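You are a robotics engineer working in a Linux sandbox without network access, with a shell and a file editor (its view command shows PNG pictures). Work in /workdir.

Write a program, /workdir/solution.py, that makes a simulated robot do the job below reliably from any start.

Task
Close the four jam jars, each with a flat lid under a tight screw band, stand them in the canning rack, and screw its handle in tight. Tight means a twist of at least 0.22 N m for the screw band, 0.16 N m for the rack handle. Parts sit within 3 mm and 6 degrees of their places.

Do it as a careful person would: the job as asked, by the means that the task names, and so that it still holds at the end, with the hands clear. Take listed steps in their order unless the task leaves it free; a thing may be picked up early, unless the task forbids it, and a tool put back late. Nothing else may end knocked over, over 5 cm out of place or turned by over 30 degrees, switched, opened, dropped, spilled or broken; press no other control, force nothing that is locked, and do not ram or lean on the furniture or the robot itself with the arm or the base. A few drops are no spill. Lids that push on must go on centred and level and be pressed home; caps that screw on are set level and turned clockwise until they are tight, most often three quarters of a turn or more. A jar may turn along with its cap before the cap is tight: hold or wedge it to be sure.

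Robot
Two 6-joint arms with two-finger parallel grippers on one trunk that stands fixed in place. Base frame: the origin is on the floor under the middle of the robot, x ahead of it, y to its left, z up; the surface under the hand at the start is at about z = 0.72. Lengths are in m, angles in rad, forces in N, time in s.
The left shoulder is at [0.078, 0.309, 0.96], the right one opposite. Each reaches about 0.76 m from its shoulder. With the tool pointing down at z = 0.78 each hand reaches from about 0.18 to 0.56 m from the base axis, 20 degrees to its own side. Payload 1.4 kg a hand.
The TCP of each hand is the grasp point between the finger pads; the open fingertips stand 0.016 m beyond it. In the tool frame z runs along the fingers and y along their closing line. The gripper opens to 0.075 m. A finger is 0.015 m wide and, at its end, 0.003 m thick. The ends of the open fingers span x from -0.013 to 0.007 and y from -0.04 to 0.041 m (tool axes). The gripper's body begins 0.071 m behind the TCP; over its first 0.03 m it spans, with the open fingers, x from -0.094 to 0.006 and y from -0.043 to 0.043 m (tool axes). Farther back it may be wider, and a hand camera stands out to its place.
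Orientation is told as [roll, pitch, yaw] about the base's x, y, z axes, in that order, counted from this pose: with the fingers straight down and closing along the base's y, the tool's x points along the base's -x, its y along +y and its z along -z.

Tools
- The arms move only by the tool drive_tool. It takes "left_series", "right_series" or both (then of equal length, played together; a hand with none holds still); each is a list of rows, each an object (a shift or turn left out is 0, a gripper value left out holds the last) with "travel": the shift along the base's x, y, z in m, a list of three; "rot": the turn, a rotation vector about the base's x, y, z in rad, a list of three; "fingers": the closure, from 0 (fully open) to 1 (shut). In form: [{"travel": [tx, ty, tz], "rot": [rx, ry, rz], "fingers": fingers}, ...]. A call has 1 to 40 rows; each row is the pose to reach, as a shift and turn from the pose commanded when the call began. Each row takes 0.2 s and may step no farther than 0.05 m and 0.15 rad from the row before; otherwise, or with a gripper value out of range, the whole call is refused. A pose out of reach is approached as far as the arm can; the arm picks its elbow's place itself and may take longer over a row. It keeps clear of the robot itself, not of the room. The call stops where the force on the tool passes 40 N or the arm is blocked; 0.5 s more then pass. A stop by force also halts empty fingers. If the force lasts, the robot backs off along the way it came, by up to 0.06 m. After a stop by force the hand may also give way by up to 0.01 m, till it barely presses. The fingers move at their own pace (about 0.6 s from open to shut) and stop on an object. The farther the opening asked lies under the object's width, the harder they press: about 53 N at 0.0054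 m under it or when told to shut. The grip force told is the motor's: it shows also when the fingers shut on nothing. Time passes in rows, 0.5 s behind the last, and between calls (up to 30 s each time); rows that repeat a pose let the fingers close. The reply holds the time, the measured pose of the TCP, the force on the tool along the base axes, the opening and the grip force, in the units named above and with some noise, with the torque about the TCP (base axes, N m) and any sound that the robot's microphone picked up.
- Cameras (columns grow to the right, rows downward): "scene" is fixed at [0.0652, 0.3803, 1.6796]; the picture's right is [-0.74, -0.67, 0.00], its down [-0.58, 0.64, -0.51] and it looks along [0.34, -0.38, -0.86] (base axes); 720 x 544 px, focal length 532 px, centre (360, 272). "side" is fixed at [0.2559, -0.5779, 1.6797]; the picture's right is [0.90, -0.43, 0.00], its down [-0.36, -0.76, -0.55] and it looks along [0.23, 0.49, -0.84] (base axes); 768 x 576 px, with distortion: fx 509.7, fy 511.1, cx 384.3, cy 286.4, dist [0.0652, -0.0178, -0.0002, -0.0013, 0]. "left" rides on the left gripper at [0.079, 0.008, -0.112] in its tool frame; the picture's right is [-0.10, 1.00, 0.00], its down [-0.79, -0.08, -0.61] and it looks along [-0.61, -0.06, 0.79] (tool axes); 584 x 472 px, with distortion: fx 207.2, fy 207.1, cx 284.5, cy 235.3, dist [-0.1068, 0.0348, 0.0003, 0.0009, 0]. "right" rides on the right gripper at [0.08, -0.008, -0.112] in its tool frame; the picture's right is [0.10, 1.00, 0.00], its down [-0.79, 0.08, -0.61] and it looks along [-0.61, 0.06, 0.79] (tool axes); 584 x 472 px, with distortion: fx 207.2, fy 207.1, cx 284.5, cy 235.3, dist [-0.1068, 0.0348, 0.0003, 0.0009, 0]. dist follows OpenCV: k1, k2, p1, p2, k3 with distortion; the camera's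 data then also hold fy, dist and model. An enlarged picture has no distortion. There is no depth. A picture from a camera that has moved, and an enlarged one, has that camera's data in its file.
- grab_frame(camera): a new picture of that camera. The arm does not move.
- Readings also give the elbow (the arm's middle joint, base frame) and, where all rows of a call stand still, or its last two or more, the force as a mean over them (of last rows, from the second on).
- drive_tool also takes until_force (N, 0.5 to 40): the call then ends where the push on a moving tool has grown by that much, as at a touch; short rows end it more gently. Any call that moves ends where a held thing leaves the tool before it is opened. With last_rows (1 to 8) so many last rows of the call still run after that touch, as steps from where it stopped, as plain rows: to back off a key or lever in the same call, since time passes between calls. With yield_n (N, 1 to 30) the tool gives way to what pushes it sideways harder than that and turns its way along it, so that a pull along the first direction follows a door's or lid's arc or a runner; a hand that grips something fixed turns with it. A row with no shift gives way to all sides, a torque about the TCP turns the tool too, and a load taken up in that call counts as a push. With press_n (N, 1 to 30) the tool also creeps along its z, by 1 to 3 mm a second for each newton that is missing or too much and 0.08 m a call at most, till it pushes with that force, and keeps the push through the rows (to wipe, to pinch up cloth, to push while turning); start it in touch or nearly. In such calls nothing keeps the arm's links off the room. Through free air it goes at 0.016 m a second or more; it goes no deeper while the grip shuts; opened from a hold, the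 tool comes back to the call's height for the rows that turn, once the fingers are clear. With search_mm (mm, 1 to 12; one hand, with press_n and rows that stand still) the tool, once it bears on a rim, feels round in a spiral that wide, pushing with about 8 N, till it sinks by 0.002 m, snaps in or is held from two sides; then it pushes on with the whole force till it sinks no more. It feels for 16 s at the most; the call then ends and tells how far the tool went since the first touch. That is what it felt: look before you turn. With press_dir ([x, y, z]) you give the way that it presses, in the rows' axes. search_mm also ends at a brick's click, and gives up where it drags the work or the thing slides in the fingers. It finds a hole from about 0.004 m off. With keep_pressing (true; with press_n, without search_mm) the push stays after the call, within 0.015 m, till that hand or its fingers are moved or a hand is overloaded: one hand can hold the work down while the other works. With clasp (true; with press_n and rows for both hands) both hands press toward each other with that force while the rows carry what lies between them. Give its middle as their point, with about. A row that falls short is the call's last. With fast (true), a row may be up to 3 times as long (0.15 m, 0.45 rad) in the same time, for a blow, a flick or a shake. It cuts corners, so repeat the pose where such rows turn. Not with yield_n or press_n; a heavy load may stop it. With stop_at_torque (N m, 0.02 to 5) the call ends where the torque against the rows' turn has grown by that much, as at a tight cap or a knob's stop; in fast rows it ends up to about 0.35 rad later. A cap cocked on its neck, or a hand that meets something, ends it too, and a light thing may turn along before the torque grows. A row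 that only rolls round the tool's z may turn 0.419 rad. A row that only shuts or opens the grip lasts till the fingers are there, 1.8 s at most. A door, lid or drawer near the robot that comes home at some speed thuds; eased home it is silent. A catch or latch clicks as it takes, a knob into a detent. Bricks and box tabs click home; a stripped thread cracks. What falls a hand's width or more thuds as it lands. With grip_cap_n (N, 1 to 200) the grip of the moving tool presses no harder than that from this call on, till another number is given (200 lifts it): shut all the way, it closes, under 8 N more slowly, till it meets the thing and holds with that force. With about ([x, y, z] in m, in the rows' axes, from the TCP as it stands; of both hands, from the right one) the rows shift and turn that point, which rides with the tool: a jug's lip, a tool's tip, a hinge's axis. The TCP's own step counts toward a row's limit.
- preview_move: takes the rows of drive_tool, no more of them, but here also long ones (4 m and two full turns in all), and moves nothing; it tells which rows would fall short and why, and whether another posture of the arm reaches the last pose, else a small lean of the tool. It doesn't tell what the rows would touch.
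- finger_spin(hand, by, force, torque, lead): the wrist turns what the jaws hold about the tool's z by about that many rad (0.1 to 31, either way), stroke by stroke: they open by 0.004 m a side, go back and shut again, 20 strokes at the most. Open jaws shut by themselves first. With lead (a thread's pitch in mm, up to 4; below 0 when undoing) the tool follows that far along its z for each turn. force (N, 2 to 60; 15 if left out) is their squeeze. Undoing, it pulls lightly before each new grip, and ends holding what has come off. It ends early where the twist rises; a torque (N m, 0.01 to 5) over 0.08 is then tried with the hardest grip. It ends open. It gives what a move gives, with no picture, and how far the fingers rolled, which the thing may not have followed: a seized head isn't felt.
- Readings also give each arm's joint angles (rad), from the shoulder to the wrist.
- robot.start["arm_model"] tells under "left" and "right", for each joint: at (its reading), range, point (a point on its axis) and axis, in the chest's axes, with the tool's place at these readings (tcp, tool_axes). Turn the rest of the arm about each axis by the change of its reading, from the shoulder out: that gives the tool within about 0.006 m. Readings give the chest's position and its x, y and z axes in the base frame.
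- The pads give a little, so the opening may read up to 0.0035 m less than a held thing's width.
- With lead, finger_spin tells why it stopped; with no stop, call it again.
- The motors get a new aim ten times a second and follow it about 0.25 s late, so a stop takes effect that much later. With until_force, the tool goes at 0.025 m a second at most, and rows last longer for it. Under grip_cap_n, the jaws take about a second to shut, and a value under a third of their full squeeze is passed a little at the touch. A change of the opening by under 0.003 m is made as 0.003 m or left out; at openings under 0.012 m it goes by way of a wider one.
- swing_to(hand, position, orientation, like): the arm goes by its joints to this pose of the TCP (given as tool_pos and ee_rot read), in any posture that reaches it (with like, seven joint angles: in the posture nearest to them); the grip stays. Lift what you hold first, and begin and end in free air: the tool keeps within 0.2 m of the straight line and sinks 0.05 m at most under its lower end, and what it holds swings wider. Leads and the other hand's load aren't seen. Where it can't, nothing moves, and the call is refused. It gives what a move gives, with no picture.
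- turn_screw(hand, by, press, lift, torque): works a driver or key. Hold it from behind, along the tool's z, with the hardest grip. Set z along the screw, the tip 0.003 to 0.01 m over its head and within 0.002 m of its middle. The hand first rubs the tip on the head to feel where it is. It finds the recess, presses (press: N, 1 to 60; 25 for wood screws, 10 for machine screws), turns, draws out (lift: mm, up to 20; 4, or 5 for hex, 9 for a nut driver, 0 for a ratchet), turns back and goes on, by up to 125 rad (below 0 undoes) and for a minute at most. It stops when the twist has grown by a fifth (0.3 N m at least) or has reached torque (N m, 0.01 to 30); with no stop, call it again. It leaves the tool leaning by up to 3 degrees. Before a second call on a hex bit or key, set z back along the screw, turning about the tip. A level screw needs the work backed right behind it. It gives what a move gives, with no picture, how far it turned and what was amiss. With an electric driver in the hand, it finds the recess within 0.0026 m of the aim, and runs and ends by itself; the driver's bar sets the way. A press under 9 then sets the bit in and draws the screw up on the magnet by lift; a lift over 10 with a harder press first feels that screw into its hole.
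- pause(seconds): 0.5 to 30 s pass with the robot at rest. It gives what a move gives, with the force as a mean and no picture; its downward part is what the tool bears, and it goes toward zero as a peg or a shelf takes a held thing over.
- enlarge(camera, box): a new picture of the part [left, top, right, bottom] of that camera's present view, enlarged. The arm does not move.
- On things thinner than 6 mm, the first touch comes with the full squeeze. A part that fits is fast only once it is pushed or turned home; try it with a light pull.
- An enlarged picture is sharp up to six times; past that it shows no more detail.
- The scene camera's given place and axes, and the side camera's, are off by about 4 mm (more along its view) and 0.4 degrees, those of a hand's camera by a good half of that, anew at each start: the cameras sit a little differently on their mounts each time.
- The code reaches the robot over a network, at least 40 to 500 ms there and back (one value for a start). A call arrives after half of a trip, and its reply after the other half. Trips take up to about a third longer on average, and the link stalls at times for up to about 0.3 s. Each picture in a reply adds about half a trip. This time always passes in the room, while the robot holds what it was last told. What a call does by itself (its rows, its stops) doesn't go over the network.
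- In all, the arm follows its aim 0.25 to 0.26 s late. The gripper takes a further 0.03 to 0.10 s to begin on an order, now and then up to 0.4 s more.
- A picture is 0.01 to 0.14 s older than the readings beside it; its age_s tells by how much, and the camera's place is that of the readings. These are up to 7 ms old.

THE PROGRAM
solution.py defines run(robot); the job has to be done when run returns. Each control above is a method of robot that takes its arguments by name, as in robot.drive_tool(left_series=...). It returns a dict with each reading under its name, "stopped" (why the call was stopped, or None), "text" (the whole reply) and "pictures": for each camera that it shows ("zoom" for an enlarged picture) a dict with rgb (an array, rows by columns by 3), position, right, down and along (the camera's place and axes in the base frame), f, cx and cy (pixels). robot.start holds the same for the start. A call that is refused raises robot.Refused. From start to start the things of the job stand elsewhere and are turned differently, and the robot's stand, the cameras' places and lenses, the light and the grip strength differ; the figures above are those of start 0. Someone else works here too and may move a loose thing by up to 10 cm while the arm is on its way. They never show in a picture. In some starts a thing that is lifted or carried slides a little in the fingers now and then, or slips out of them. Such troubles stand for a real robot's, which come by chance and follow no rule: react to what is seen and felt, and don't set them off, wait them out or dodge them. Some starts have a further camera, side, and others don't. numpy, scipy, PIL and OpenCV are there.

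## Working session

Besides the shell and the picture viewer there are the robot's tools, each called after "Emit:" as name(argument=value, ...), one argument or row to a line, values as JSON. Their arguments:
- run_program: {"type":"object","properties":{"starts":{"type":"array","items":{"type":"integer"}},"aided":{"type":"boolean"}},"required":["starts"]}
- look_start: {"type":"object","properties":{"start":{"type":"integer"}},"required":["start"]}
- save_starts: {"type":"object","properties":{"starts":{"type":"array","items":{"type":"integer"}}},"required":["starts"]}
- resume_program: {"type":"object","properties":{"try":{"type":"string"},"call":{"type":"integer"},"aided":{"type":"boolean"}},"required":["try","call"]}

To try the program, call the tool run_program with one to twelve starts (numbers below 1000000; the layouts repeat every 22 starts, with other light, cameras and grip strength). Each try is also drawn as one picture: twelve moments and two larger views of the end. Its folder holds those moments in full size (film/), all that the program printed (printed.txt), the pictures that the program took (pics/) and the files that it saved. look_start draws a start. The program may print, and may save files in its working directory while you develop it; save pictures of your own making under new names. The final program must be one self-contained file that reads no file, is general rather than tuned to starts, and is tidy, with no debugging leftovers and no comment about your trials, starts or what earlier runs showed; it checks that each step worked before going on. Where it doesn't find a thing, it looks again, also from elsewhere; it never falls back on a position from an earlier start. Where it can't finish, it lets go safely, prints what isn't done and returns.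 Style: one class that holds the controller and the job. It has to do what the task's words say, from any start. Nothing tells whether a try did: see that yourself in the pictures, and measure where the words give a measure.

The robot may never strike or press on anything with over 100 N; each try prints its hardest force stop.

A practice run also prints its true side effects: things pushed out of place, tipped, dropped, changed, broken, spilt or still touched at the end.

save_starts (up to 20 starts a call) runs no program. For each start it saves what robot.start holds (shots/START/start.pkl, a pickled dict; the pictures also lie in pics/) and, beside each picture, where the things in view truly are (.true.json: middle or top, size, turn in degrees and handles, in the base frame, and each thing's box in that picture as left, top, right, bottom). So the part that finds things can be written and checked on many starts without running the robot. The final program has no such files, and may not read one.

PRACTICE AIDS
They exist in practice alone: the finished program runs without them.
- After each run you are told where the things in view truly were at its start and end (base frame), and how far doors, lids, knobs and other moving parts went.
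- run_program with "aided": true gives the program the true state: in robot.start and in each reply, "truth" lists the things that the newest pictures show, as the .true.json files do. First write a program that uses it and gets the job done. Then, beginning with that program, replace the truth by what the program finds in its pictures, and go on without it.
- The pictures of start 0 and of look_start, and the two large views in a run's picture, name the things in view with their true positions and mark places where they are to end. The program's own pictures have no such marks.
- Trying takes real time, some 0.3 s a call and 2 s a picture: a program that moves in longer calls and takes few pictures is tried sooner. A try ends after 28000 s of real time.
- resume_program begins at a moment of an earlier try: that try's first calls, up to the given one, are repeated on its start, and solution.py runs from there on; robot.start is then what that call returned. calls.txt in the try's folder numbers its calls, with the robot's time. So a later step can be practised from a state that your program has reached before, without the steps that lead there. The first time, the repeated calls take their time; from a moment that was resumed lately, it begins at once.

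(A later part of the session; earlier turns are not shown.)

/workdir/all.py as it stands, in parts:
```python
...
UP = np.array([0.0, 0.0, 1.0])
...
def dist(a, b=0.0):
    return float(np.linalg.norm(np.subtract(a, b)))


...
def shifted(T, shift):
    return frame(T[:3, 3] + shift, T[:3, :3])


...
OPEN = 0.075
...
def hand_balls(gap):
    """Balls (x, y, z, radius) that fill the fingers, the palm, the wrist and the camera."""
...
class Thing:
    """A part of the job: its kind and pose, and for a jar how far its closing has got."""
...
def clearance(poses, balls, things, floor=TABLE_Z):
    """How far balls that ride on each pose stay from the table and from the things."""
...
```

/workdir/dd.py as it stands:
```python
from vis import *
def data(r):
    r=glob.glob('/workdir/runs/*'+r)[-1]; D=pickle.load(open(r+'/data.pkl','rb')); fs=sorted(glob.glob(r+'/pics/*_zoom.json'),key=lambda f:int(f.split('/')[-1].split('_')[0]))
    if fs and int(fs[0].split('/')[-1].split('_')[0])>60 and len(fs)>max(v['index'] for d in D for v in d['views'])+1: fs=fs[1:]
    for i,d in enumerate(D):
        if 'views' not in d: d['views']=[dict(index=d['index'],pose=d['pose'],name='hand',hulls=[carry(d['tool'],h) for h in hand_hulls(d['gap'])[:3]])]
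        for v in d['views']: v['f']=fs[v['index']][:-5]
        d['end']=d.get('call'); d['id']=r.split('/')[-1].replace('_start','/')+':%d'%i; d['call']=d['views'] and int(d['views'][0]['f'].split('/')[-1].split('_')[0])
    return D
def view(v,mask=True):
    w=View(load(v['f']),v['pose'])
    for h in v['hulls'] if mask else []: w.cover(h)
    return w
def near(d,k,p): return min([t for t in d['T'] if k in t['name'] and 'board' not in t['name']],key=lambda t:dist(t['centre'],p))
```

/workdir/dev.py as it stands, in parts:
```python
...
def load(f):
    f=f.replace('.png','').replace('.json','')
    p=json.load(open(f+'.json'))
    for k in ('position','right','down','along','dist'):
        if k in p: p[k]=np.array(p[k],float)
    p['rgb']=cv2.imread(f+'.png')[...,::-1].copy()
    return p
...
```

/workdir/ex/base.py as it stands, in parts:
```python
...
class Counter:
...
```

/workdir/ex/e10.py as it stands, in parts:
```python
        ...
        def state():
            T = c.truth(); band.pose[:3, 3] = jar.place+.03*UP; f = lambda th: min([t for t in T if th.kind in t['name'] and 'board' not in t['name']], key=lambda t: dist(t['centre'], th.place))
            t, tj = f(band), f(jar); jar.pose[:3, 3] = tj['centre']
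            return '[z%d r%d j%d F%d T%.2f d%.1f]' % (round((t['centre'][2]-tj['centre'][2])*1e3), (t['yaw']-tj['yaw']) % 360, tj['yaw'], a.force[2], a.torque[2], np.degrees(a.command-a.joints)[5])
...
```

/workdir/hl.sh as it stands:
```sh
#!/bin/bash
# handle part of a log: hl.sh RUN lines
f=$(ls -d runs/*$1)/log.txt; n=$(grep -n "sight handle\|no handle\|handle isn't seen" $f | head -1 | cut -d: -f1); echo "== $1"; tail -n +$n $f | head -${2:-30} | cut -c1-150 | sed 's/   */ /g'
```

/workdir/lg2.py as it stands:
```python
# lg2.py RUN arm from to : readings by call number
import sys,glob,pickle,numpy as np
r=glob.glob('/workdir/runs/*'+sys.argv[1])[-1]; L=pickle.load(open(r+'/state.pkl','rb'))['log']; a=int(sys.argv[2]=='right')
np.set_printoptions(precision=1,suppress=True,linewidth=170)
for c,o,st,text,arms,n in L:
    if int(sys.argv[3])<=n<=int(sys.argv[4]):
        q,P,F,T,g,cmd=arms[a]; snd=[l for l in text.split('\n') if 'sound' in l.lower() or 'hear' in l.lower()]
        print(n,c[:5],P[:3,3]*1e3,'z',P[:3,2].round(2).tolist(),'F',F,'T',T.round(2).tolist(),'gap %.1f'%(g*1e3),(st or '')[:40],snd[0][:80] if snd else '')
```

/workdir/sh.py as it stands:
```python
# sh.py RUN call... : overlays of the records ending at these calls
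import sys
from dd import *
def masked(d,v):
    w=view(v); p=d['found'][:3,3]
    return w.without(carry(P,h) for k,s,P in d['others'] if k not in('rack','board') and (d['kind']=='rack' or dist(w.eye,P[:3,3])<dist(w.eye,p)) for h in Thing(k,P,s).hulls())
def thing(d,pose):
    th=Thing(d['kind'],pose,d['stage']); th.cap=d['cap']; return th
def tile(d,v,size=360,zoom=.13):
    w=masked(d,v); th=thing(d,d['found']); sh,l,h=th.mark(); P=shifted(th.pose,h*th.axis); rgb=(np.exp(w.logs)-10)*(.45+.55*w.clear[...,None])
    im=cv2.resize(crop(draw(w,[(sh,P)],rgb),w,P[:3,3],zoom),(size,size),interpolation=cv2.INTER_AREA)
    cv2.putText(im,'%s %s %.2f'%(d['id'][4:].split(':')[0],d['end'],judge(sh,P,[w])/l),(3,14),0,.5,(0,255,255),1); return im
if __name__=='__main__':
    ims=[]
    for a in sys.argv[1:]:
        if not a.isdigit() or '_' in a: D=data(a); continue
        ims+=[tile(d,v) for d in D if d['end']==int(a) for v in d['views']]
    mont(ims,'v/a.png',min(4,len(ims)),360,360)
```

```bash
cd /workdir; L(){ echo "== $1"; sed -n "$2p" runs/028_start$1/log.txt | cut -c1-140 | sed 's/   */ /g'; }; L 102 '32,44'; L 90 '36,44'; L 90 '110,122'; L 90 '146,166'; L 89 '198,216'; python3 - <<'E'
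import pickle
L=pickle.load(open('/workdir/runs/028_start92/state.pkl','rb'))['log']
for c,o,st,text,arms,n in L:
    if n>=586: print(n,c,(arms[1][1][:3,3]*1e3).round(),[l[:200] for l in text.split('\n') if 'reach' in l])
E
tail -8 runs/028_start92/printed.txt | cut -c1-200
```

```text
== 102
106 grip jar 1.8 slid 0.4 1.2 1.5 2.9deg err -2.7 -1.1 -0.4 tilt 4/1
111 sight jar 1.9 v1 moved -0.9 1.5 0.7 err -3.3 1.1 0.7
111 step 312.9 [0, 0, 0, 0]
115 sight jar 1.6 v1 moved 2.2 -1.2 0.2 err 2.8 1.3 0.0 tilt 90/90
117 grasp right jar [ 0.77 -0.404 0.747] gap 54.4 lean 47 to axis 137
117 !! no room to put the jar @bench/fetch/put/bring
125 survey 3 views 2s missing [0, 0, 0, 0]
125 step 346.3 [0, 0, 0, 0]
127 sight jar 1.6 v1 moved 0.1 -0.9 0.5 err 2.8 0.9 0.2 tilt 90/90
133 grasp right jar [ 0.77 -0.404 0.747] gap 54.7 lean 47 to axis 137
135 grip jar 2.1 slid -1.4 0.3 2.4 0.7deg err 0.8 -0.1 -0.7 tilt 92/92
140 sight jar 1.5 v1 moved -2.4 -0.3 0.2 err 1.2 -1.3 0.2 tilt 90/90
140 step 387.9 [0, 0, 0, 0]
== 90
127 sight jar 1.7 v1 moved 1.3 -0.4 0.3 err 0.4 -0.5 -0.8 tilt 90/88
135 grasp left jar [ 0.487 -0.203 0.747] gap 55.0 lean 45 to axis -45
136 stop stopped in row 6 (left hand): the held thing left the tool; the comman
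136 !! stopped in row 6 (left hand): the held thing left @bench/put/bring/travel
144 survey 3 views 2s missing [0, 0, 0, 0]
144 old jar [ 0.487 -0.203 0.747] err 8.4 -7.5 -0.8 tilt 90/88
144 step 384.2 [0, 0, 0, 0]
147 sight jar 1.6 v1 moved -7.1 6.9 -0.1 err 1.3 -0.6 -0.9 tilt 90/88
149 sight jar 1.6 v1 moved -0.1 2.6 0.9 err 1.2 2.0 -0.1 tilt 90/88
== 90
379 step 937.9 [3, 0, 3, 0]
383 sight lid 2.3 v1 moved 0.8 -0.3 0.4 err 0.7 0.5 0.3
393 grasp left lid [0.551 0.115 0.747] gap 16.6 lean 0 to axis 0
393 !! the fingers missed the lid @cover/fetch/take/grasp/grasp
402 survey 3 views 2s missing [0, 0, 0, 0]
402 step 984.1 [3, 0, 3, 0]
404 sight lid 1.7 v1 moved -4.7 -6.9 -0.9 err 0.5 -3.5 2.5 tilt 0/17
406 sight lid 1.7 v1 moved -0.1 -1.1 -0.5 err 0.4 -4.6 2.0 tilt 0/17
409 grasp left lid [0.535 0.129 0.745] gap 48.0 lean 0 to axis 0
411 grip lid 1.6 slid 2.7 -3.3 -6.0 1.0deg err -5.2 -10.0 7.1 tilt 1/20 | jar -20.0 -22.0 -65.0
412 sight jar 1.7 v1 moved 0.1 -2.1 0.8 err 0.3 -1.3 1.2
424 sight lid 2.4 v1 moved -0.9 1.2 -9.5 err -1.1 -2.2 2.9 tilt 5/0 | jar 0.0 0.0 -33.0
430 sight lid 2.3 v1 moved -0.1 -0.1 -2.2 err -0.7 -1.3 0.7 tilt 4/0 | jar 0.0 0.0 -33.0
== 90
514 grip jar 2 1.7 slid -0.4 0.1 0.4 0.4deg err 1.1 -0.3 -1.5 tilt 0/1 | lid 1.0 -1.0 33.0 t1 | band 0.0 0.0 30.0 t1
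519 sight jar 2 1.9 v1 moved -1.3 -0.4 -0.2 cap 30.0 err 0.5 -1.4 -0.2 | lid 0.0 -1.0 33.0 | band 0.0 0.0 30.0
519 step 1248.6 [3, 3, 3, 0]
522 sight lid 2.3 v1 moved 1.2 -0.1 1.3 err 1.3 -1.1 -0.4
524 grasp right lid [ 0.559 -0.327 0.747] gap 49.0 lean 0 to axis -0
526 grip lid 1.9 slid -0.2 -0.5 -0.4 0.9deg err 0.5 0.1 -0.4 tilt 1/1 | jar -13.0 16.0 -68.0
527 sight jar 1.6 v1 moved 1.0 1.5 0.4 err 0.4 0.0 0.6
539 sight lid 2.4 v1 moved -4.7 11.6 -8.9 err -0.1 -0.0 -0.3 tilt 0/7 | jar 4.0 -7.0 -34.0
539 !! the lid doesn't sit on its jar @cover
547 survey 3 views 1s missing [0, 0, 0, 0]
547 step 1301.2 [3, 3, 3, 0]
553 sight lid 2.2 v1 moved 0.7 2.1 -0.5 err -0.3 0.4 0.1 | jar 1.0 1.0 -33.0
560 sight lid 2.3 v1 moved -0.3 0.2 -0.0 err -0.8 -0.4 0.1 | jar 0.0 0.0 -33.0
560 step 1332.4 [3, 3, 3, 1]
562 sight band 1.9 v1 moved 0.5 1.3 -0.1 err 0.4 -0.3 -0.6
564 grasp right band [ 0.38 -0.306 0.726] gap 55.7 lean 0 to axis -0
566 grip band 1.9 slid -0.2 -0.4 0.1 0.3deg err 0.3 -1.3 -1.2 | jar -10.0 17.0 -73.0
567 sight jar 1 1.7 v1 moved 0.7 -0.1 -1.3 err 0.3 -0.8 -0.7 | lid 0.0 0.0 33.0
571 grip band 1.9 slid -0.3 0.3 0.7 0.5deg err 0.2 -0.3 -1.1 tilt 1/1 | jar -1.0 -1.0 -36.0 t1
572 thread 8 calls -0.5 -1.6 35.6
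575 sight band 1.9 v1 moved 0.1 -0.8 0.4 err 0.9 -0.2 -0.7 | jar 0.0 0.0 -36.0
== 89
630 sight rack 2.1 v1 moved 0.8 -1.1 0.4 err 0.1 -0.8
640 insert 28.2 31.0 35.7 28.7 34.3 28.0 30.5 35.7 36.0 17.6
644 sight jar 2 1.9 v1 moved -0.1 0.6 -0.5 cap 31.0 err 0.5 -0.1 -1.5 | lid 0.0 1.0 33.0 | band 0.0 0.0 30.0
644 step 1469.6 [3, 3, 3, 3]
644 !! no handle is within reach @mount/fetch
652 survey 3 views 1s missing [0, 0, 0, 0]
652 old handle [ 0.645 -0.447 0.752] err -11.5 4.9 3.5 tilt 92/84
652 step 1483.4 [3, 3, 3, 3]
652 !! no handle is within reach @mount/fetch
657 survey 3 views 1s missing [0, 0, 0, 0]
657 old handle [ 0.645 -0.447 0.752] err -11.5 4.9 3.5 tilt 92/84
657 step 1489.1 [3, 3, 3, 3]
659 sight handle 1.5 v1 moved 3.7 -5.9 1.0 err -7.8 -1.0 4.5 tilt 89/84
664 grasp right handle [ 0.648 -0.452 0.753] gap 32.1 lean 49 to axis 137
667 grip handle 2.1 slid -0.6 0.1 3.8 1.1deg err -2.4 3.7 5.5 tilt 87/79
672 sight handle 2.3 v1 moved -1.9 -0.6 1.7 err -1.9 -0.6 2.2 tilt 85/84
672 step 1524.7 [3, 3, 3, 3]
675 sight handle 2.3 v1 moved 0.7 0.1 -0.4 err -1.2 -0.5 1.8 tilt 81/84
677 grasp left handle [0.333 0.141 0.735] gap 31.0 lean 13 to axis 68
586 drive_tool [303. -31. 782.] []
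587 drive_tool [303. -31. 788.] []
588 drive_tool [303. -31. 794.] []
589 drive_tool [308. -26. 792.] ['right hand out of reach, approached as far as the arm can: row 7 (row 7: joint 4 at its end (1 is at the shoulder); short by 0.003 m and 0.017 rad)']
590 pause [308. -26. 792.] []
591 pause [308. -26. 792.] []
592 drive_tool [308. -26. 792.] []
LEFT ["1 jars aren't closed tight", "4 jars aren't in the rack", "the handle isn't screwed in tight"] calls 592 cpu 176 troubles 8 492 no jar is within reach ; 502 no jar is within reach ; 511 the jar
```

```bash
cd /workdir; export OMP_NUM_THREADS=1; python3 lg2.py 028_start92 right 580 589 | cut -c1-130; python3 - <<'E'
from sh import *
D=data('028_start92'); d=[d for d in D if d['end']==581][0]
L=pickle.load(open('/workdir/runs/028_start92/state.pkl','rb'))['log']; P=[a[1][1] for c,o,st,t,a,n in L if n==582][0]
print(d['found'].round(3)); goal=shifted(P,(0.752-P[2,3])*UP)
for k,s,Q in d['others']:
    if dist(Q[:3,3],P[:3,3])<.25: print(k,s,Q[:3,3].round(3),(clearance(np.array([P,goal]),hand_balls(OPEN),[Thing(k,Q,s)],0)*1e3).round(1))
print([(t['name'],t['centre']) for t in d['T']])
E
python3 lg2.py 028_start90 left 382 393 | cut -c1-130; python3 lg2.py 028_start90 right 528 538 | cut -c1-130
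```

```text
580 drive [293.9 -35.6 791.2] z [0.23, -0.5, -0.84] F [-0.3 -1.2  0.1] T [-0.04, 0.04, 0.0] gap 74.9  
582 drive [302.4 -30.  767.7] z [0.24, -0.49, -0.84] F [-2.3 -1.5  7.2] T [0.96, -0.03, 0.21] gap 74.9  
583 drive [302.1 -31.1 770.2] z [0.23, -0.51, -0.83] F [-3.8 -2.8 10.7] T [1.28, -0.08, 0.34] gap 74.9  
584 drive [302.1 -31.3 773.5] z [0.22, -0.53, -0.82] F [-3.2 -3.4 11.1] T [1.28, -0.11, 0.38] gap 74.9  
585 drive [302.5 -31.  777.3] z [0.2, -0.56, -0.8] F [-5.1 -2.6 13.1] T [1.56, -0.05, 0.4] gap 74.9  
586 drive [302.7 -31.3 781.8] z [0.19, -0.59, -0.78] F [-3.2 -0.6 13.9] T [1.69, -0.06, 0.41] gap 74.9  
587 drive [302.8 -31.5 787.7] z [0.17, -0.63, -0.76] F [-5.  -2.5 14.6] T [1.85, -0.01, 0.46] gap 74.9  
588 drive [303.2 -31.1 794.3] z [0.15, -0.67, -0.73] F [-3.2 -1.1 17.3] T [2.12, 0.01, 0.4] gap 74.9  
589 drive [308.  -25.6 792.2] z [0.16, -0.66, -0.73] F [ -8.3 -10.6  23.4] T [3.42, -0.28, 0.81] gap 74.9  
[[ 0.    -1.    -0.023  0.306]
 [-0.    -0.023  1.    -0.04 ]
 [-1.     0.    -0.     0.748]
 [ 0.     0.     0.     1.   ]]
rack 0 [ 0.487 -0.125  0.723] [742.2 726.5]
jar 2 [0.311 0.112 0.752] [-1.8 -1.3]
[('canning rack', [0.486, -0.131, 0.737]), ('strawberry jam jar', [0.291, 0.268, 0.753]), ('flat lid', [0.309, 0.107, 0.786]), ('strawberry jam jar', [0.309, 0.107, 0.753]), ('flat lid', [0.29, 0.267, 0.786]), ('strawberry jam jar', [0.304, -0.046, 0.748]), ('flat lid', [0.294, -0.301, 0.786]), ('strawberry jam jar', [0.294, -0.301, 0.753]), ('flat lid', [0.557, -0.38, 0.747]), ('screw band', [0.291, 0.268, 0.783]), ('screw band', [0.309, 0.107, 0.783]), ('screw band', [0.452, -0.274, 0.743]), ('screw band', [0.294, -0.301, 0.783]), ('rack handle', [0.634, -0.431, 0.749]), ('jam jar board', [0.51, 0.232, 0.732]), ('jam jar board', [0.562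, -0.375, 0.733])]
382 drive [553.  114.6 798.8] z [0.0, -0.01, -1.0] F [0.3 0.5 0.4] T [0.0, 0.06, 0.02] gap 67.8  
384 drive [549.1 117.3 755.6] z [-0.01, 0.01, -1.0] F [ 0.2 -0.8 -0.5] T [-0.02, 0.02, 0.01] gap 67.8  
385 drive [554.3 114.7 760.2] z [0.0, 0.0, -1.0] F [-3.1  2.1 -0.2] T [-0.04, -0.05, 0.0] gap 67.8  
386 drive [548.5 117.6 756.6] z [-0.02, 0.01, -1.0] F [-3.2  0.9 -0.7] T [-0.02, -0.02, -0.04] gap 67.8  
387 drive [553.6 114.9 758.5] z [-0.01, 0.01, -1.0] F [ 0.9 -1.7 -0.9] T [-0.03, 0.04, -0.03] gap 67.8  
388 drive [548.  116.9 755.7] z [-0.03, 0.02, -1.0] F [-2.   1.   0.9] T [-0.01, -0.02, -0.07] gap 67.8  
389 drive [550.3 116.2 755.8] z [-0.03, 0.02, -1.0] F [-5.3  3.2  0.4] T [-0.01, -0.05, -0.07] gap 67.8  
390 drive [554.2 114.7 759.9] z [-0.02, 0.01, -1.0] F [ 3.6 -2.   0.1] T [-0.05, 0.05, 0.02] gap 67.8  
391 drive [547.9 117.9 753.9] z [-0.05, 0.02, -1.0] F [-3.   0.4  1.5] T [-0.07, -0.07, -0.08] gap 67.8  
392 drive [552.2 115.8 760.6] z [-0.03, 0.02, -1.0] F [ 0.3 -1.2 -0.3] T [0.03, 0.06, -0.07] gap 67.8  
393 drive [549.9 118.6 769. ] z [-0.04, 0.03, -1.0] F [ 1.5 -0.6  5.4] T [0.08, 0.23, 0.02] gap 16.6  
528 drive [ 310.5 -218.3  801.7] z [-0.01, 0.0, -1.0] F [-0.4 -0.4  3.6] T [0.04, -0.06, 0.02] gap 49.0  
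529 drive [ 312.8 -215.9  801.8] z [-0.01, 0.0, -1.0] F [-0.6 -0.8  3.7] T [0.01, -0.08, -0.01] gap 49.0  
530 drive [ 312.4 -215.6  801.8] z [-0.01, 0.0, -1.0] F [ 0.3 -0.9  4.8] T [0.07, -0.09, 0.0] gap 49.0  
531 drive [ 312.  -215.6  801.6] z [-0.02, 0.0, -1.0] F [-0.3 -0.5  6.5] T [0.04, -0.16, -0.03] gap 49.0  
532 drive [ 313.  -215.7  801.6] z [-0.02, 0.0, -1.0] F [-1.6 -1.1  6.1] T [0.03, -0.13, -0.01] gap 49.0  
533 drive [ 312.4 -215.6  801.6] z [-0.02, 0.0, -1.0] F [-1.6 -1.6  5.9] T [0.09, -0.19, -0.01] gap 49.0  
534 drive [ 312.4 -215.5  801.6] z [-0.02, 0.0, -1.0] F [-0.9 -1.3  6.3] T [0.04, -0.17, -0.03] gap 49.0  
535 drive [ 312.7 -215.7  801.5] z [-0.02, 0.0, -1.0] F [-1.1 -0.4  6.4] T [0.05, -0.16, 0.01] gap 49.0  
536 drive [ 312.6 -215.7  801.5] z [-0.02, 0.0, -1.0] F [-0.2 -1.2  7.2] T [0.03, -0.16, 0.0] gap 49.0  
537 drive [ 312.  -215.8  802.2] z [-0.03, 0.0, -1.0] F [ 0.3 -0.9 -0.5] T [0.03, 0.0, -0.01] gap 63.0  
538 drive [ 313.3 -215.   837.5] z [-0.02, 0.0, -1.0] F [ 0.7 -0.2 -0.1] T [-0.01, 0.0, 0.02] gap 63.0  
```

```bash
cd /workdir; export OMP_NUM_THREADS=1; python3 - <<'E'
import pickle,numpy as np,glob
np.set_printoptions(precision=2,suppress=True,linewidth=170)
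L=pickle.load(open('/workdir/runs/028_start90/state.pkl','rb'))['log']; pq=None
for c,o,st,t,a,n in L:
    if 382<=n<=392:
        q,P,F,T,g,cmd=a[0]
        if pq is not None: print(n,'dq',np.degrees(q-pq),'cmd-q',np.degrees(cmd-q),'dcmd',np.degrees(cmd-pc))
        else: print(q)
        pq,pc=q,cmd
# how many small moves in a row
import collections
C=collections.Counter()
for f in glob.glob('/workdir/runs/028_*/state.pkl'):
    L=pickle.load(open(f,'rb'))['log']; run=0
    for e0,e1 in zip(L,L[1:]):
        d=max(np.abs(e1[4][k][0]-e0[4][k][0]).max() for k in (0,1)); dc=max(np.abs(e1[4][k][5]-e0[4][k][5]).max() for k in (0,1))
        if e1[0]=='drive_tool' and not e1[1] and d<.035 and 0<dc<.06 and e1[5]==e0[5]+1: run+=1
        else:
            if run: C[run]+=1
            run=0
print(sorted(C.items()))
E
```

```text
[ 0.46  1.09  0.87  1.11  1.58 -1.76]
384 dq [ 0.1   3.54  3.15 -5.34  0.55  0.05] cmd-q [-0.05 -3.09 -2.32  4.91 -0.18 -0.45] dcmd [  96.13   55.78  -50.83   -3.54   -1.91 -100.42]
385 dq [-0.04  0.16 -1.42  0.26 -0.02 -0.07] cmd-q [ 0.02  0.11  2.69 -1.32 -0.13 -0.38] dcmd [ 0.03  3.36  3.59 -5.96  0.03 -0.  ]
386 dq [-0.    0.05  0.74  0.61 -0.02  0.03] cmd-q [ 0.02  0.05 -0.16 -0.88  0.04  0.03] dcmd [ 0.    0.   -2.11  1.05  0.14  0.45]
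387 dq [ 0.06  0.79 -2.03  0.49 -0.03 -0.02] cmd-q [-0.04 -0.73  2.51 -1.1   0.05 -0.02] dcmd [ 0.    0.    0.64  0.26 -0.02 -0.07]
388 dq [ 0.08  0.43 -0.23  1.38 -0.05  0.06] cmd-q [ 0.05 -0.03  0.98 -1.87  0.07 -0.04] dcmd [ 0.18  1.13 -1.76  0.61 -0.02  0.03]
389 dq [-0.32  0.7  -1.43  0.61  0.04  0.07] cmd-q [ 0.38 -0.73  2.66 -1.88  0.01 -0.13] dcmd [ 0.    0.    0.26  0.6  -0.03 -0.02]
390 dq [-0.04  0.5  -1.95  0.97  0.08 -0.06] cmd-q [-0.16 -0.11  2.15 -1.58 -0.12 -0.02] dcmd [-0.58  1.12 -2.47  1.27 -0.05  0.06]
391 dq [ 0.01  0.07  1.29  0.06 -0.14  0.15] cmd-q [-0.16 -0.18 -0.05 -1.04  0.05 -0.09] dcmd [ 0.    0.   -0.9   0.61  0.04  0.07]
392 dq [-0.02 -0.32 -1.14  0.42 -0.02 -0.1 ] cmd-q [-0.14  0.14  1.07 -0.48  0.16 -0.05] dcmd [ 0.    0.   -0.02  0.97  0.08 -0.06]
[(1, 180), (2, 101), (3, 65), (4, 40), (5, 19), (6, 11), (7, 53), (8, 1), (9, 2), (13, 3), (14, 48), (15, 24)]
```

```bash
cd /workdir; export OMP_NUM_THREADS=1; python3 - <<'E'
import pickle,numpy as np,glob,collections
np.set_printoptions(precision=1,suppress=True,linewidth=170)
C=collections.defaultdict(list)
for f in sorted(glob.glob('/workdir/runs/028_*/state.pkl')):
    L=pickle.load(open(f,'rb'))['log']; run=[]; lines=[l.split() for l in open(f.replace('state.pkl','log.txt'))]
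    for e0,e1 in zip(L,L[1:]):
        ds=[np.abs(e1[4][k][0]-e0[4][k][0]).max() for k in (0,1)]; d=max(ds); k=int(np.argmax(ds))
        if e1[0]=='drive_tool' and not e1[1] and d<.035 and e1[5]==e0[5]+1: run.append((e1[5],e1[4][k][1][:3,3],e1[4][k][2]))
        else:
            if len(run)>=6:
                nxt=next(l for l in lines if l[0].isdigit() and int(l[0])>=run[-1][0]); P=np.array([r[1] for r in run[-5:]])*1e3
                C[' '.join(w for w in nxt[1:4] if w.isalpha() and w not in('left','right'))].append((f.split('/')[-2][-3:],run[0][0],len(run),np.ptp(P,axis=0).max().round(1),np.abs(run[-1][2]).max()))
            run=[]
for k,v in C.items(): print(k,len(v),[(a,b,c,float(d),float(e)) for a,b,c,d,e in v[:7]])
E
```

```text
grasp jar 7 [('100', 198, 7, 3.1, 0.7), ('101', 396, 7, 5.2, 1.5), ('102', 467, 8, 1.6, 1.3), ('t88', 580, 8, 4.1, 0.8), ('t89', 93, 7, 0.7, 2.8), ('t90', 129, 6, 9.7, 1.6), ('t92', 94, 6, 5.0, 2.0)]
sight lid 20 [('101', 225, 8, 702.9, 0.8), ('101', 344, 6, 0.7, 1.7), ('101', 469, 8, 1.9, 0.4), ('101', 581, 8, 2.2, 3.9), ('102', 164, 7, 692.6, 1.6), ('102', 398, 8, 1.0, 4.6), ('102', 531, 6, 1.7, 1.0)]
grip band 5 [('101', 601, 6, 3.7, 1.4), ('102', 425, 8, 4.9, 0.3), ('102', 548, 6, 3.4, 1.5), ('t95', 155, 8, 4.7, 1.0), ('t97', 255, 8, 4.4, 0.3)]
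insert 31 [('101', 691, 8, 7.9, 2.4), ('101', 734, 8, 5.7, 2.8), ('101', 759, 8, 3.6, 1.4), ('102', 640, 8, 8.0, 2.6), ('102', 662, 8, 1.6, 3.7), ('102', 687, 8, 6.8, 2.9), ('t88', 528, 8, 4.2, 2.8)]
sight handle 73 [('101', 796, 15, 1.2, 1.1), ('101', 833, 15, 0.9, 1.2), ('101', 858, 15, 1.7, 3.5), ('101', 888, 15, 1.0, 5.4), ('101', 916, 15, 1.0, 1.5), ('101', 946, 15, 0.7, 4.8), ('101', 972, 15, 0.9, 1.8)]
grasp handle 16 [('101', 936, 7, 3.5, 2.2), ('101', 1110, 6, 3.2, 0.5), ('101', 1279, 6, 4.4, 0.8), ('t88', 628, 6, 3.0, 1.4), ('t88', 893, 6, 4.6, 3.1), ('t88', 922, 8, 4.7, 1.2), ('t88', 1137, 8, 4.5, 3.0)]
grasp lid 5 [('102', 385, 7, 7.0, 0.8), ('t88', 421, 8, 7.8, 1.6), ('t95', 121, 6, 5.5, 4.1), ('t95', 251, 6, 5.4, 1.2), ('t95', 360, 7, 6.1, 1.9)]
grasp band 1 [('102', 412, 8, 874.1, 0.7)]
sight band 1 [('102', 441, 6, 5.7, 1.5)]
strain 2 [('t88', 1439, 14, 0.8, 9.0), ('t96', 1433, 14, 0.9, 10.1)]
```

```bash
cd /workdir; export OMP_NUM_THREADS=1; cat > lq.py <<'E'
# lq.py RUN first n : joints in a run of small moves
import pickle,numpy as np,glob,sys
np.set_printoptions(precision=2,suppress=True,linewidth=170,floatmode='fixed',sign=' ')
for spec in sys.argv[1:]:
    r,a,n=spec.split(':'); L=[e for e in pickle.load(open(glob.glob('/workdir/runs/*'+r)[-1]+'/state.pkl','rb'))['log'] if int(a)-1<=e[5]<=int(a)+int(n)]
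    k=int(np.argmax([np.abs(L[1][4][k][0]-L[0][4][k][0]).max() for k in (0,1)])); print(spec,L[0][4][k][0],np.degrees(L[1][4][k][5]-L[0][4][k][0]))
    for e0,e1,e2 in zip(L,L[1:],L[2:]):
        q0,q1,c0,c1=e0[4][k][0],e1[4][k][0],e1[4][k][5],e2[4][k][5]
        print('dc',np.degrees(c1-c0)[:5],'dq',np.degrees(q1-q0)[:5],'lead',np.degrees(c1-q1)[:5],((e1[4][k][1]-L[0][4][k][1])[:3,3]*1e3).round(1).tolist())
E
python3 lq.py 028_start101:691:8 028_start102:640:8 028_start88:421:8
```

```text
028_start101:691:8 [ 0.52  1.01  0.95  0.90  1.55 -0.10] [ 0.19  0.02  0.32 -1.00 -0.04  0.10]
dc [ 0.12  0.00 -2.03  1.00  0.04] dq [ 0.05  0.35 -1.44  0.58 -0.10] lead [ 0.26 -0.33 -0.27 -0.58  0.10] [2.7, 2.4, 3.7]
dc [ 0.05  0.00 -0.73  0.58 -0.10] dq [ 0.16  0.02 -0.83  0.28  0.02] lead [ 0.15 -0.35 -0.18 -0.28 -0.02] [4.2, 4.9, 7.5]
dc [-0.68  0.00 -0.26  0.28  0.02] dq [-0.27  0.24 -0.41  0.29  0.08] lead [-0.27 -0.59 -0.02 -0.29 -0.08] [4.3, 5.1, 7.3]
dc [-0.13  0.00 -0.41  0.29  0.08] dq [-0.04  0.22 -0.56  0.55  0.16] lead [-0.35 -0.81  0.12 -0.55 -0.16] [4.5, 4.5, 7.7]
dc [ 0.01  1.82 -0.77  0.55  0.16] dq [-0.05  1.04 -0.32  0.09 -0.05] lead [-0.29 -0.02 -0.33 -0.09  0.05] [3.6, 3.5, -0.2]
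dc [ 0.73 -1.61 -0.17  0.09 -0.05] dq [ 0.25 -0.15  0.03  0.19 -0.10] lead [ 0.18 -1.48 -0.53 -0.19  0.10] [3.0, 3.1, 0.1]
dc [ 0.03 -0.57 -0.49  0.19 -0.10] dq [ 0.01  0.31 -1.31  0.83 -0.01] lead [ 0.20 -2.36  0.28 -0.83  0.01] [4.7, 4.2, 4.1]
dc [-0.62  0.43 -0.82  0.83 -0.01] dq [-0.28 -0.24 -0.08  0.20  0.03] lead [-0.14 -1.69 -0.46 -0.20 -0.03] [4.6, 4.0, 5.7]
028_start102:640:8 [ 0.36  0.84  1.25  1.02  1.56  1.59] [-0.10 -0.16  0.72 -0.55 -0.87 -0.09]
dc [ 0.88 -1.35 -1.58  0.55  0.87] dq [ 0.70 -0.22 -0.71  0.13  0.42] lead [ 0.08 -1.29 -0.15 -0.13 -0.42] [1.6, 4.5, 3.5]
dc [ 0.13 -0.42 -0.02  0.13  0.42] dq [ 0.15 -0.03 -0.43  0.35  0.35] lead [ 0.07 -1.68  0.26 -0.35 -0.35] [2.2, 4.9, 5.3]
dc [ 0.18 -0.13  0.09  0.35  0.35] dq [ 0.05  0.04 -0.06  0.54  0.16] lead [ 0.20 -1.85  0.41 -0.54 -0.16] [0.5, 4.2, 5.5]
dc [ 0.14  0.25 -1.18  0.54  0.16] dq [ 0.30 -0.18 -0.61  0.00  0.54] lead [ 0.04 -1.42 -0.15 -0.00 -0.54] [3.2, 6.2, 8.7]
dc [ 0.23  2.52  0.55  0.00  0.54] dq [ 0.15  1.03  0.18  0.40  0.37] lead [ 0.12  0.07  0.22 -0.40 -0.37] [-1.0, 4.5, 0.7]
dc [ 0.19 -1.47 -1.12  0.40  0.37] dq [ 0.30 -0.08 -1.04  0.33  0.31] lead [ 0.02 -1.31  0.14 -0.33 -0.31] [2.0, 7.3, 4.7]
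dc [ 0.16 -0.30  0.25  0.33  0.31] dq [ 0.13  0.03 -0.10  0.07  0.23] lead [ 0.05 -1.64  0.49 -0.07 -0.23] [1.9, 7.7, 5.0]
dc [ 0.12 -0.26  0.11  0.07  0.23] dq [ 0.08 -0.06  0.13 -0.07  0.06] lead [ 0.09 -1.84  0.48  0.07 -0.06] [1.4, 8.0, 4.6]
028_start88:421:8 [ 0.38  1.13  0.97  1.01  1.58 -1.76] [ 0.09  0.53  0.84 -0.98 -0.01 -0.14]
dc [ 0.12  0.59 -1.78  0.98  0.01] dq [ 0.05  0.77 -0.94  0.58 -0.04] lead [ 0.16  0.34  0.00 -0.58  0.04] [-0.0, -0.4, -2.7]
dc [ 0.00  0.00 -0.86  0.58 -0.04] dq [-0.00  0.28 -1.60  0.89  0.09] lead [ 0.16  0.06  0.74 -0.89 -0.09] [3.6, -1.8, 1.7]
dc [ 0.00  0.00  0.23  0.89  0.09] dq [ 0.03 -0.05  0.45  0.20 -0.06] lead [ 0.13  0.11  0.52 -0.20  0.06] [0.6, -0.9, -0.1]
dc [-0.56  0.96 -1.25  0.20 -0.06] dq [-0.28  0.12 -0.60 -0.16 -0.07] lead [-0.16  0.94 -0.13  0.16  0.07] [3.8, -2.2, 1.7]
dc [ 0.00  0.00  0.91 -0.16 -0.07] dq [ 0.02  0.12  1.30  0.02  0.10] lead [-0.18  0.82 -0.52 -0.02 -0.10] [-2.9, 0.6, -4.7]
dc [ 0.00  0.00 -1.07  0.02  0.10] dq [-0.02  0.38 -1.97  0.48  0.02] lead [-0.17  0.44  0.38 -0.48 -0.02] [3.7, -2.1, 0.3]
dc [ 0.00  0.00  0.31  0.48  0.02] dq [-0.05  0.11  0.91  0.20  0.00] lead [-0.11  0.32 -0.22 -0.20 -0.00] [-1.7, 0.5, -4.4]
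dc [ 0.00  0.00 -1.02  0.20  0.00] dq [ 0.04  0.11 -1.80  0.47 -0.00] lead [-0.15  0.22  0.56 -0.47  0.00] [4.9, -2.2, 2.2]
```

```bash
cd /workdir; export OMP_NUM_THREADS=1; cat > t60.py <<'E'
# payload: change of (command - joints) over the first lift of a jar, against the model for 1 N
from sh import *
A=[];B=[];F={}
for f in sorted(glob.glob('/workdir/runs/028_*/state.pkl')):
    L=pickle.load(open(f,'rb'))['log']; by={e[5]:i for i,e in enumerate(L)}
    for l in open(f.replace('state.pkl','log.txt')):
        w=l.split()
        if len(w)>3 and w[1]=='grasp' and int(w[0]) in by and by[int(w[0])]+2<len(L):
            i=by[int(w[0])]; k=int(w[2]=='right'); F.setdefault(w[3],[]).append(L[i+1][4][k][2][2]) if L[i+1][4][k][1][2,3]>L[i][4][k][1][2,3]+.03 else 0
for k,v in F.items(): print(k,len(v),np.mean(v).round(2),np.std(v).round(2))
E
python3 t60.py
```

```text
lid 42 -0.35 0.39
band 42 -0.36 0.58
jar 88 -2.21 0.61
handle 11 -0.43 0.62
```

```bash
cd /workdir; export OMP_NUM_THREADS=1; for r in 90 102; do ./hl.sh 028_start$r 1 ; done; sed -n '222,243p' runs/028_start90/log.txt | cut -c1-130 | sed 's/   */ /g';  sed -n '211,223p' runs/028_start102/log.txt | cut -c1-130 | sed 's/   */ /g'; python3 - <<'E'
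from sh import *
for r in ('028_start90','028_start102'):
    last=None
    for d in data(r):
        H=[t for t in d['T'] if 'handle' in t['name']]; R=[t for t in d['T'] if 'canning' in t['name']]
        if H and R and d['end']>740:
            s=(np.round((np.subtract(H[-1]['centre'],R[-1]['centre']))*1e3).tolist(),H[-1]['centre'][2],H[-1]['tilt'])
            if s!=last: print(r,d['end'],s); last=s
E
```

```text
== 028_start90
771 sight handle 2.7 v1 moved -2.5 1.5 0.5 err -1.1 -0.0 -1.2 tilt 69/73
== 028_start102
725 sight handle 1.9 v1 moved -0.3 -0.1 0.5 err 2.8 0.2 -0.3 tilt 101/100
768 step 1812.5 [3, 3, 3, 3]
771 sight handle 2.7 v1 moved -2.5 1.5 0.5 err -1.1 -0.0 -1.2 tilt 69/73
775 grasp right handle [ 0.706 -0.469 0.742] gap 30.7 lean 39 to axis -30
778 grip handle 1.8 slid 1.6 0.5 -0.6 0.8deg err 3.1 -2.3 3.7 tilt 1/5
779 sight rack 2.1 v1 moved -0.5 0.1 0.3 err -0.3 -0.4
800 insert 16.7 17.2 17.3 17.2 15.9 16.0 19.7 17.0 17.1 16.9 17.0 18.1 20.0 17.7 18.8 15.3 16.8 17.2 17.1 17.4 3.3
805 sight handle 0.9 v2 moved 0.0 0.0 0.0 err 57.8 10.4 50.1 tilt 1/84 | rack 61.0 11.0 -1.0
805 !! the handle isn't where it should be @mount/sight/sight
828 survey 9 views 8s missing [0, 0, 0, 0]
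828 new handle [ 0.44 -0.086 0.735] err 0.7 -5.8 -3.0 tilt 82/84 | rack 61.0 11.0 -1.0
828 step 1954.2 [3, 3, 3, 3]
830 sight handle 1.6 v1 moved -0.3 -1.1 1.0 err 0.4 -6.8 -1.9 tilt 81/84 | rack 61.0 11.0 -1.0
832 grasp right handle [ 0.44 -0.087 0.736] gap 33.3 lean 44 to axis -37
835 grip handle 2.0 slid -7.9 -1.1 4.3 2.0deg err 5.0 6.4 -9.9 tilt 3/11
836 sight rack 2.1 v1 moved -0.4 -0.4 -0.3 err -0.6 -0.8
840 insert 16.7 17.2 17.2 4.2
843 sight handle 1.4 v1 moved 11.9 18.1 -1.5 err 12.3 13.9 15.2 tilt 1/35 | rack 2.0 -2.0 -35.0
843 step 1992.8 [3, 3, 3, 3]
847 sight handle 1.0 v2 moved 0.0 0.0 0.0 err 12.3 13.9 15.2 tilt 1/35 | rack 2.0 -2.0 -35.0
847 !! the handle isn't where it should be @mount/fetch/take/sight/sight
879 survey 13 views 14s missing [0, 0, 0, 1]
879 step 2091.4 [3, 3, 3, 3]
739 sight handle 2.2 v1 moved -0.4 -0.0 0.0 err -3.0 -0.5 1.5 tilt 83/84
741 grasp left handle [0.309 0.14 0.734] gap 31.0 lean 23 to axis 60
744 grip handle 1.9 slid -7.0 0.4 10.3 17.7deg err -0.9 -11.1 0.3 tilt 17/2
747 sight rack 1.2 v2 moved -0.5 -0.3 -1.0 err -0.7 0.7
753 insert 17.0 17.8 17.5 19.3 17.0 4.3
758 sight handle 0.9 v2 moved 0.0 0.0 0.0 err -3.8 48.8 48.3 tilt 1/89 | rack -3.0 46.0 -3.0
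758 !! the handle isn't where it should be @mount/sight/sight
770 survey 5 views 3s missing [0, 0, 0, 0]
770 new handle [0.511 0.357 0.743] err 57.9 542.6 3.4 tilt 78/89 | rack -3.0 46.0 -3.0
770 step 1869.5 [3, 3, 3, 3]
775 sight handle 0.2 v2 moved 0.0 0.0 0.0 err 57.9 542.6 3.4 tilt 78/89 | rack -3.0 46.0 -3.0
775 !! the handle isn't where it should be @mount/fetch/take/sight/sight
811 survey 13 views 11s missing [0, 0, 0, 1]
028_start90 746 ([207.0, -400.0, 6.0], 0.743, 73)
028_start90 778 ([-3.0, 2.0, 87.0], 0.824, 5)
028_start90 805 ([-61.0, -11.0, 1.0], 0.738, 84)
028_start90 835 ([-7.0, -3.0, 89.0], 0.826, 11)
028_start90 843 ([-2.0, 2.0, 35.0], 0.772, 35)
028_start102 744 ([2.0, 3.0, 89.0], 0.826, 2)
028_start102 747 ([0.0, 5.0, 106.0], 0.843, 3)
028_start102 758 ([3.0, -46.0, 3.0], 0.74, 89)
```

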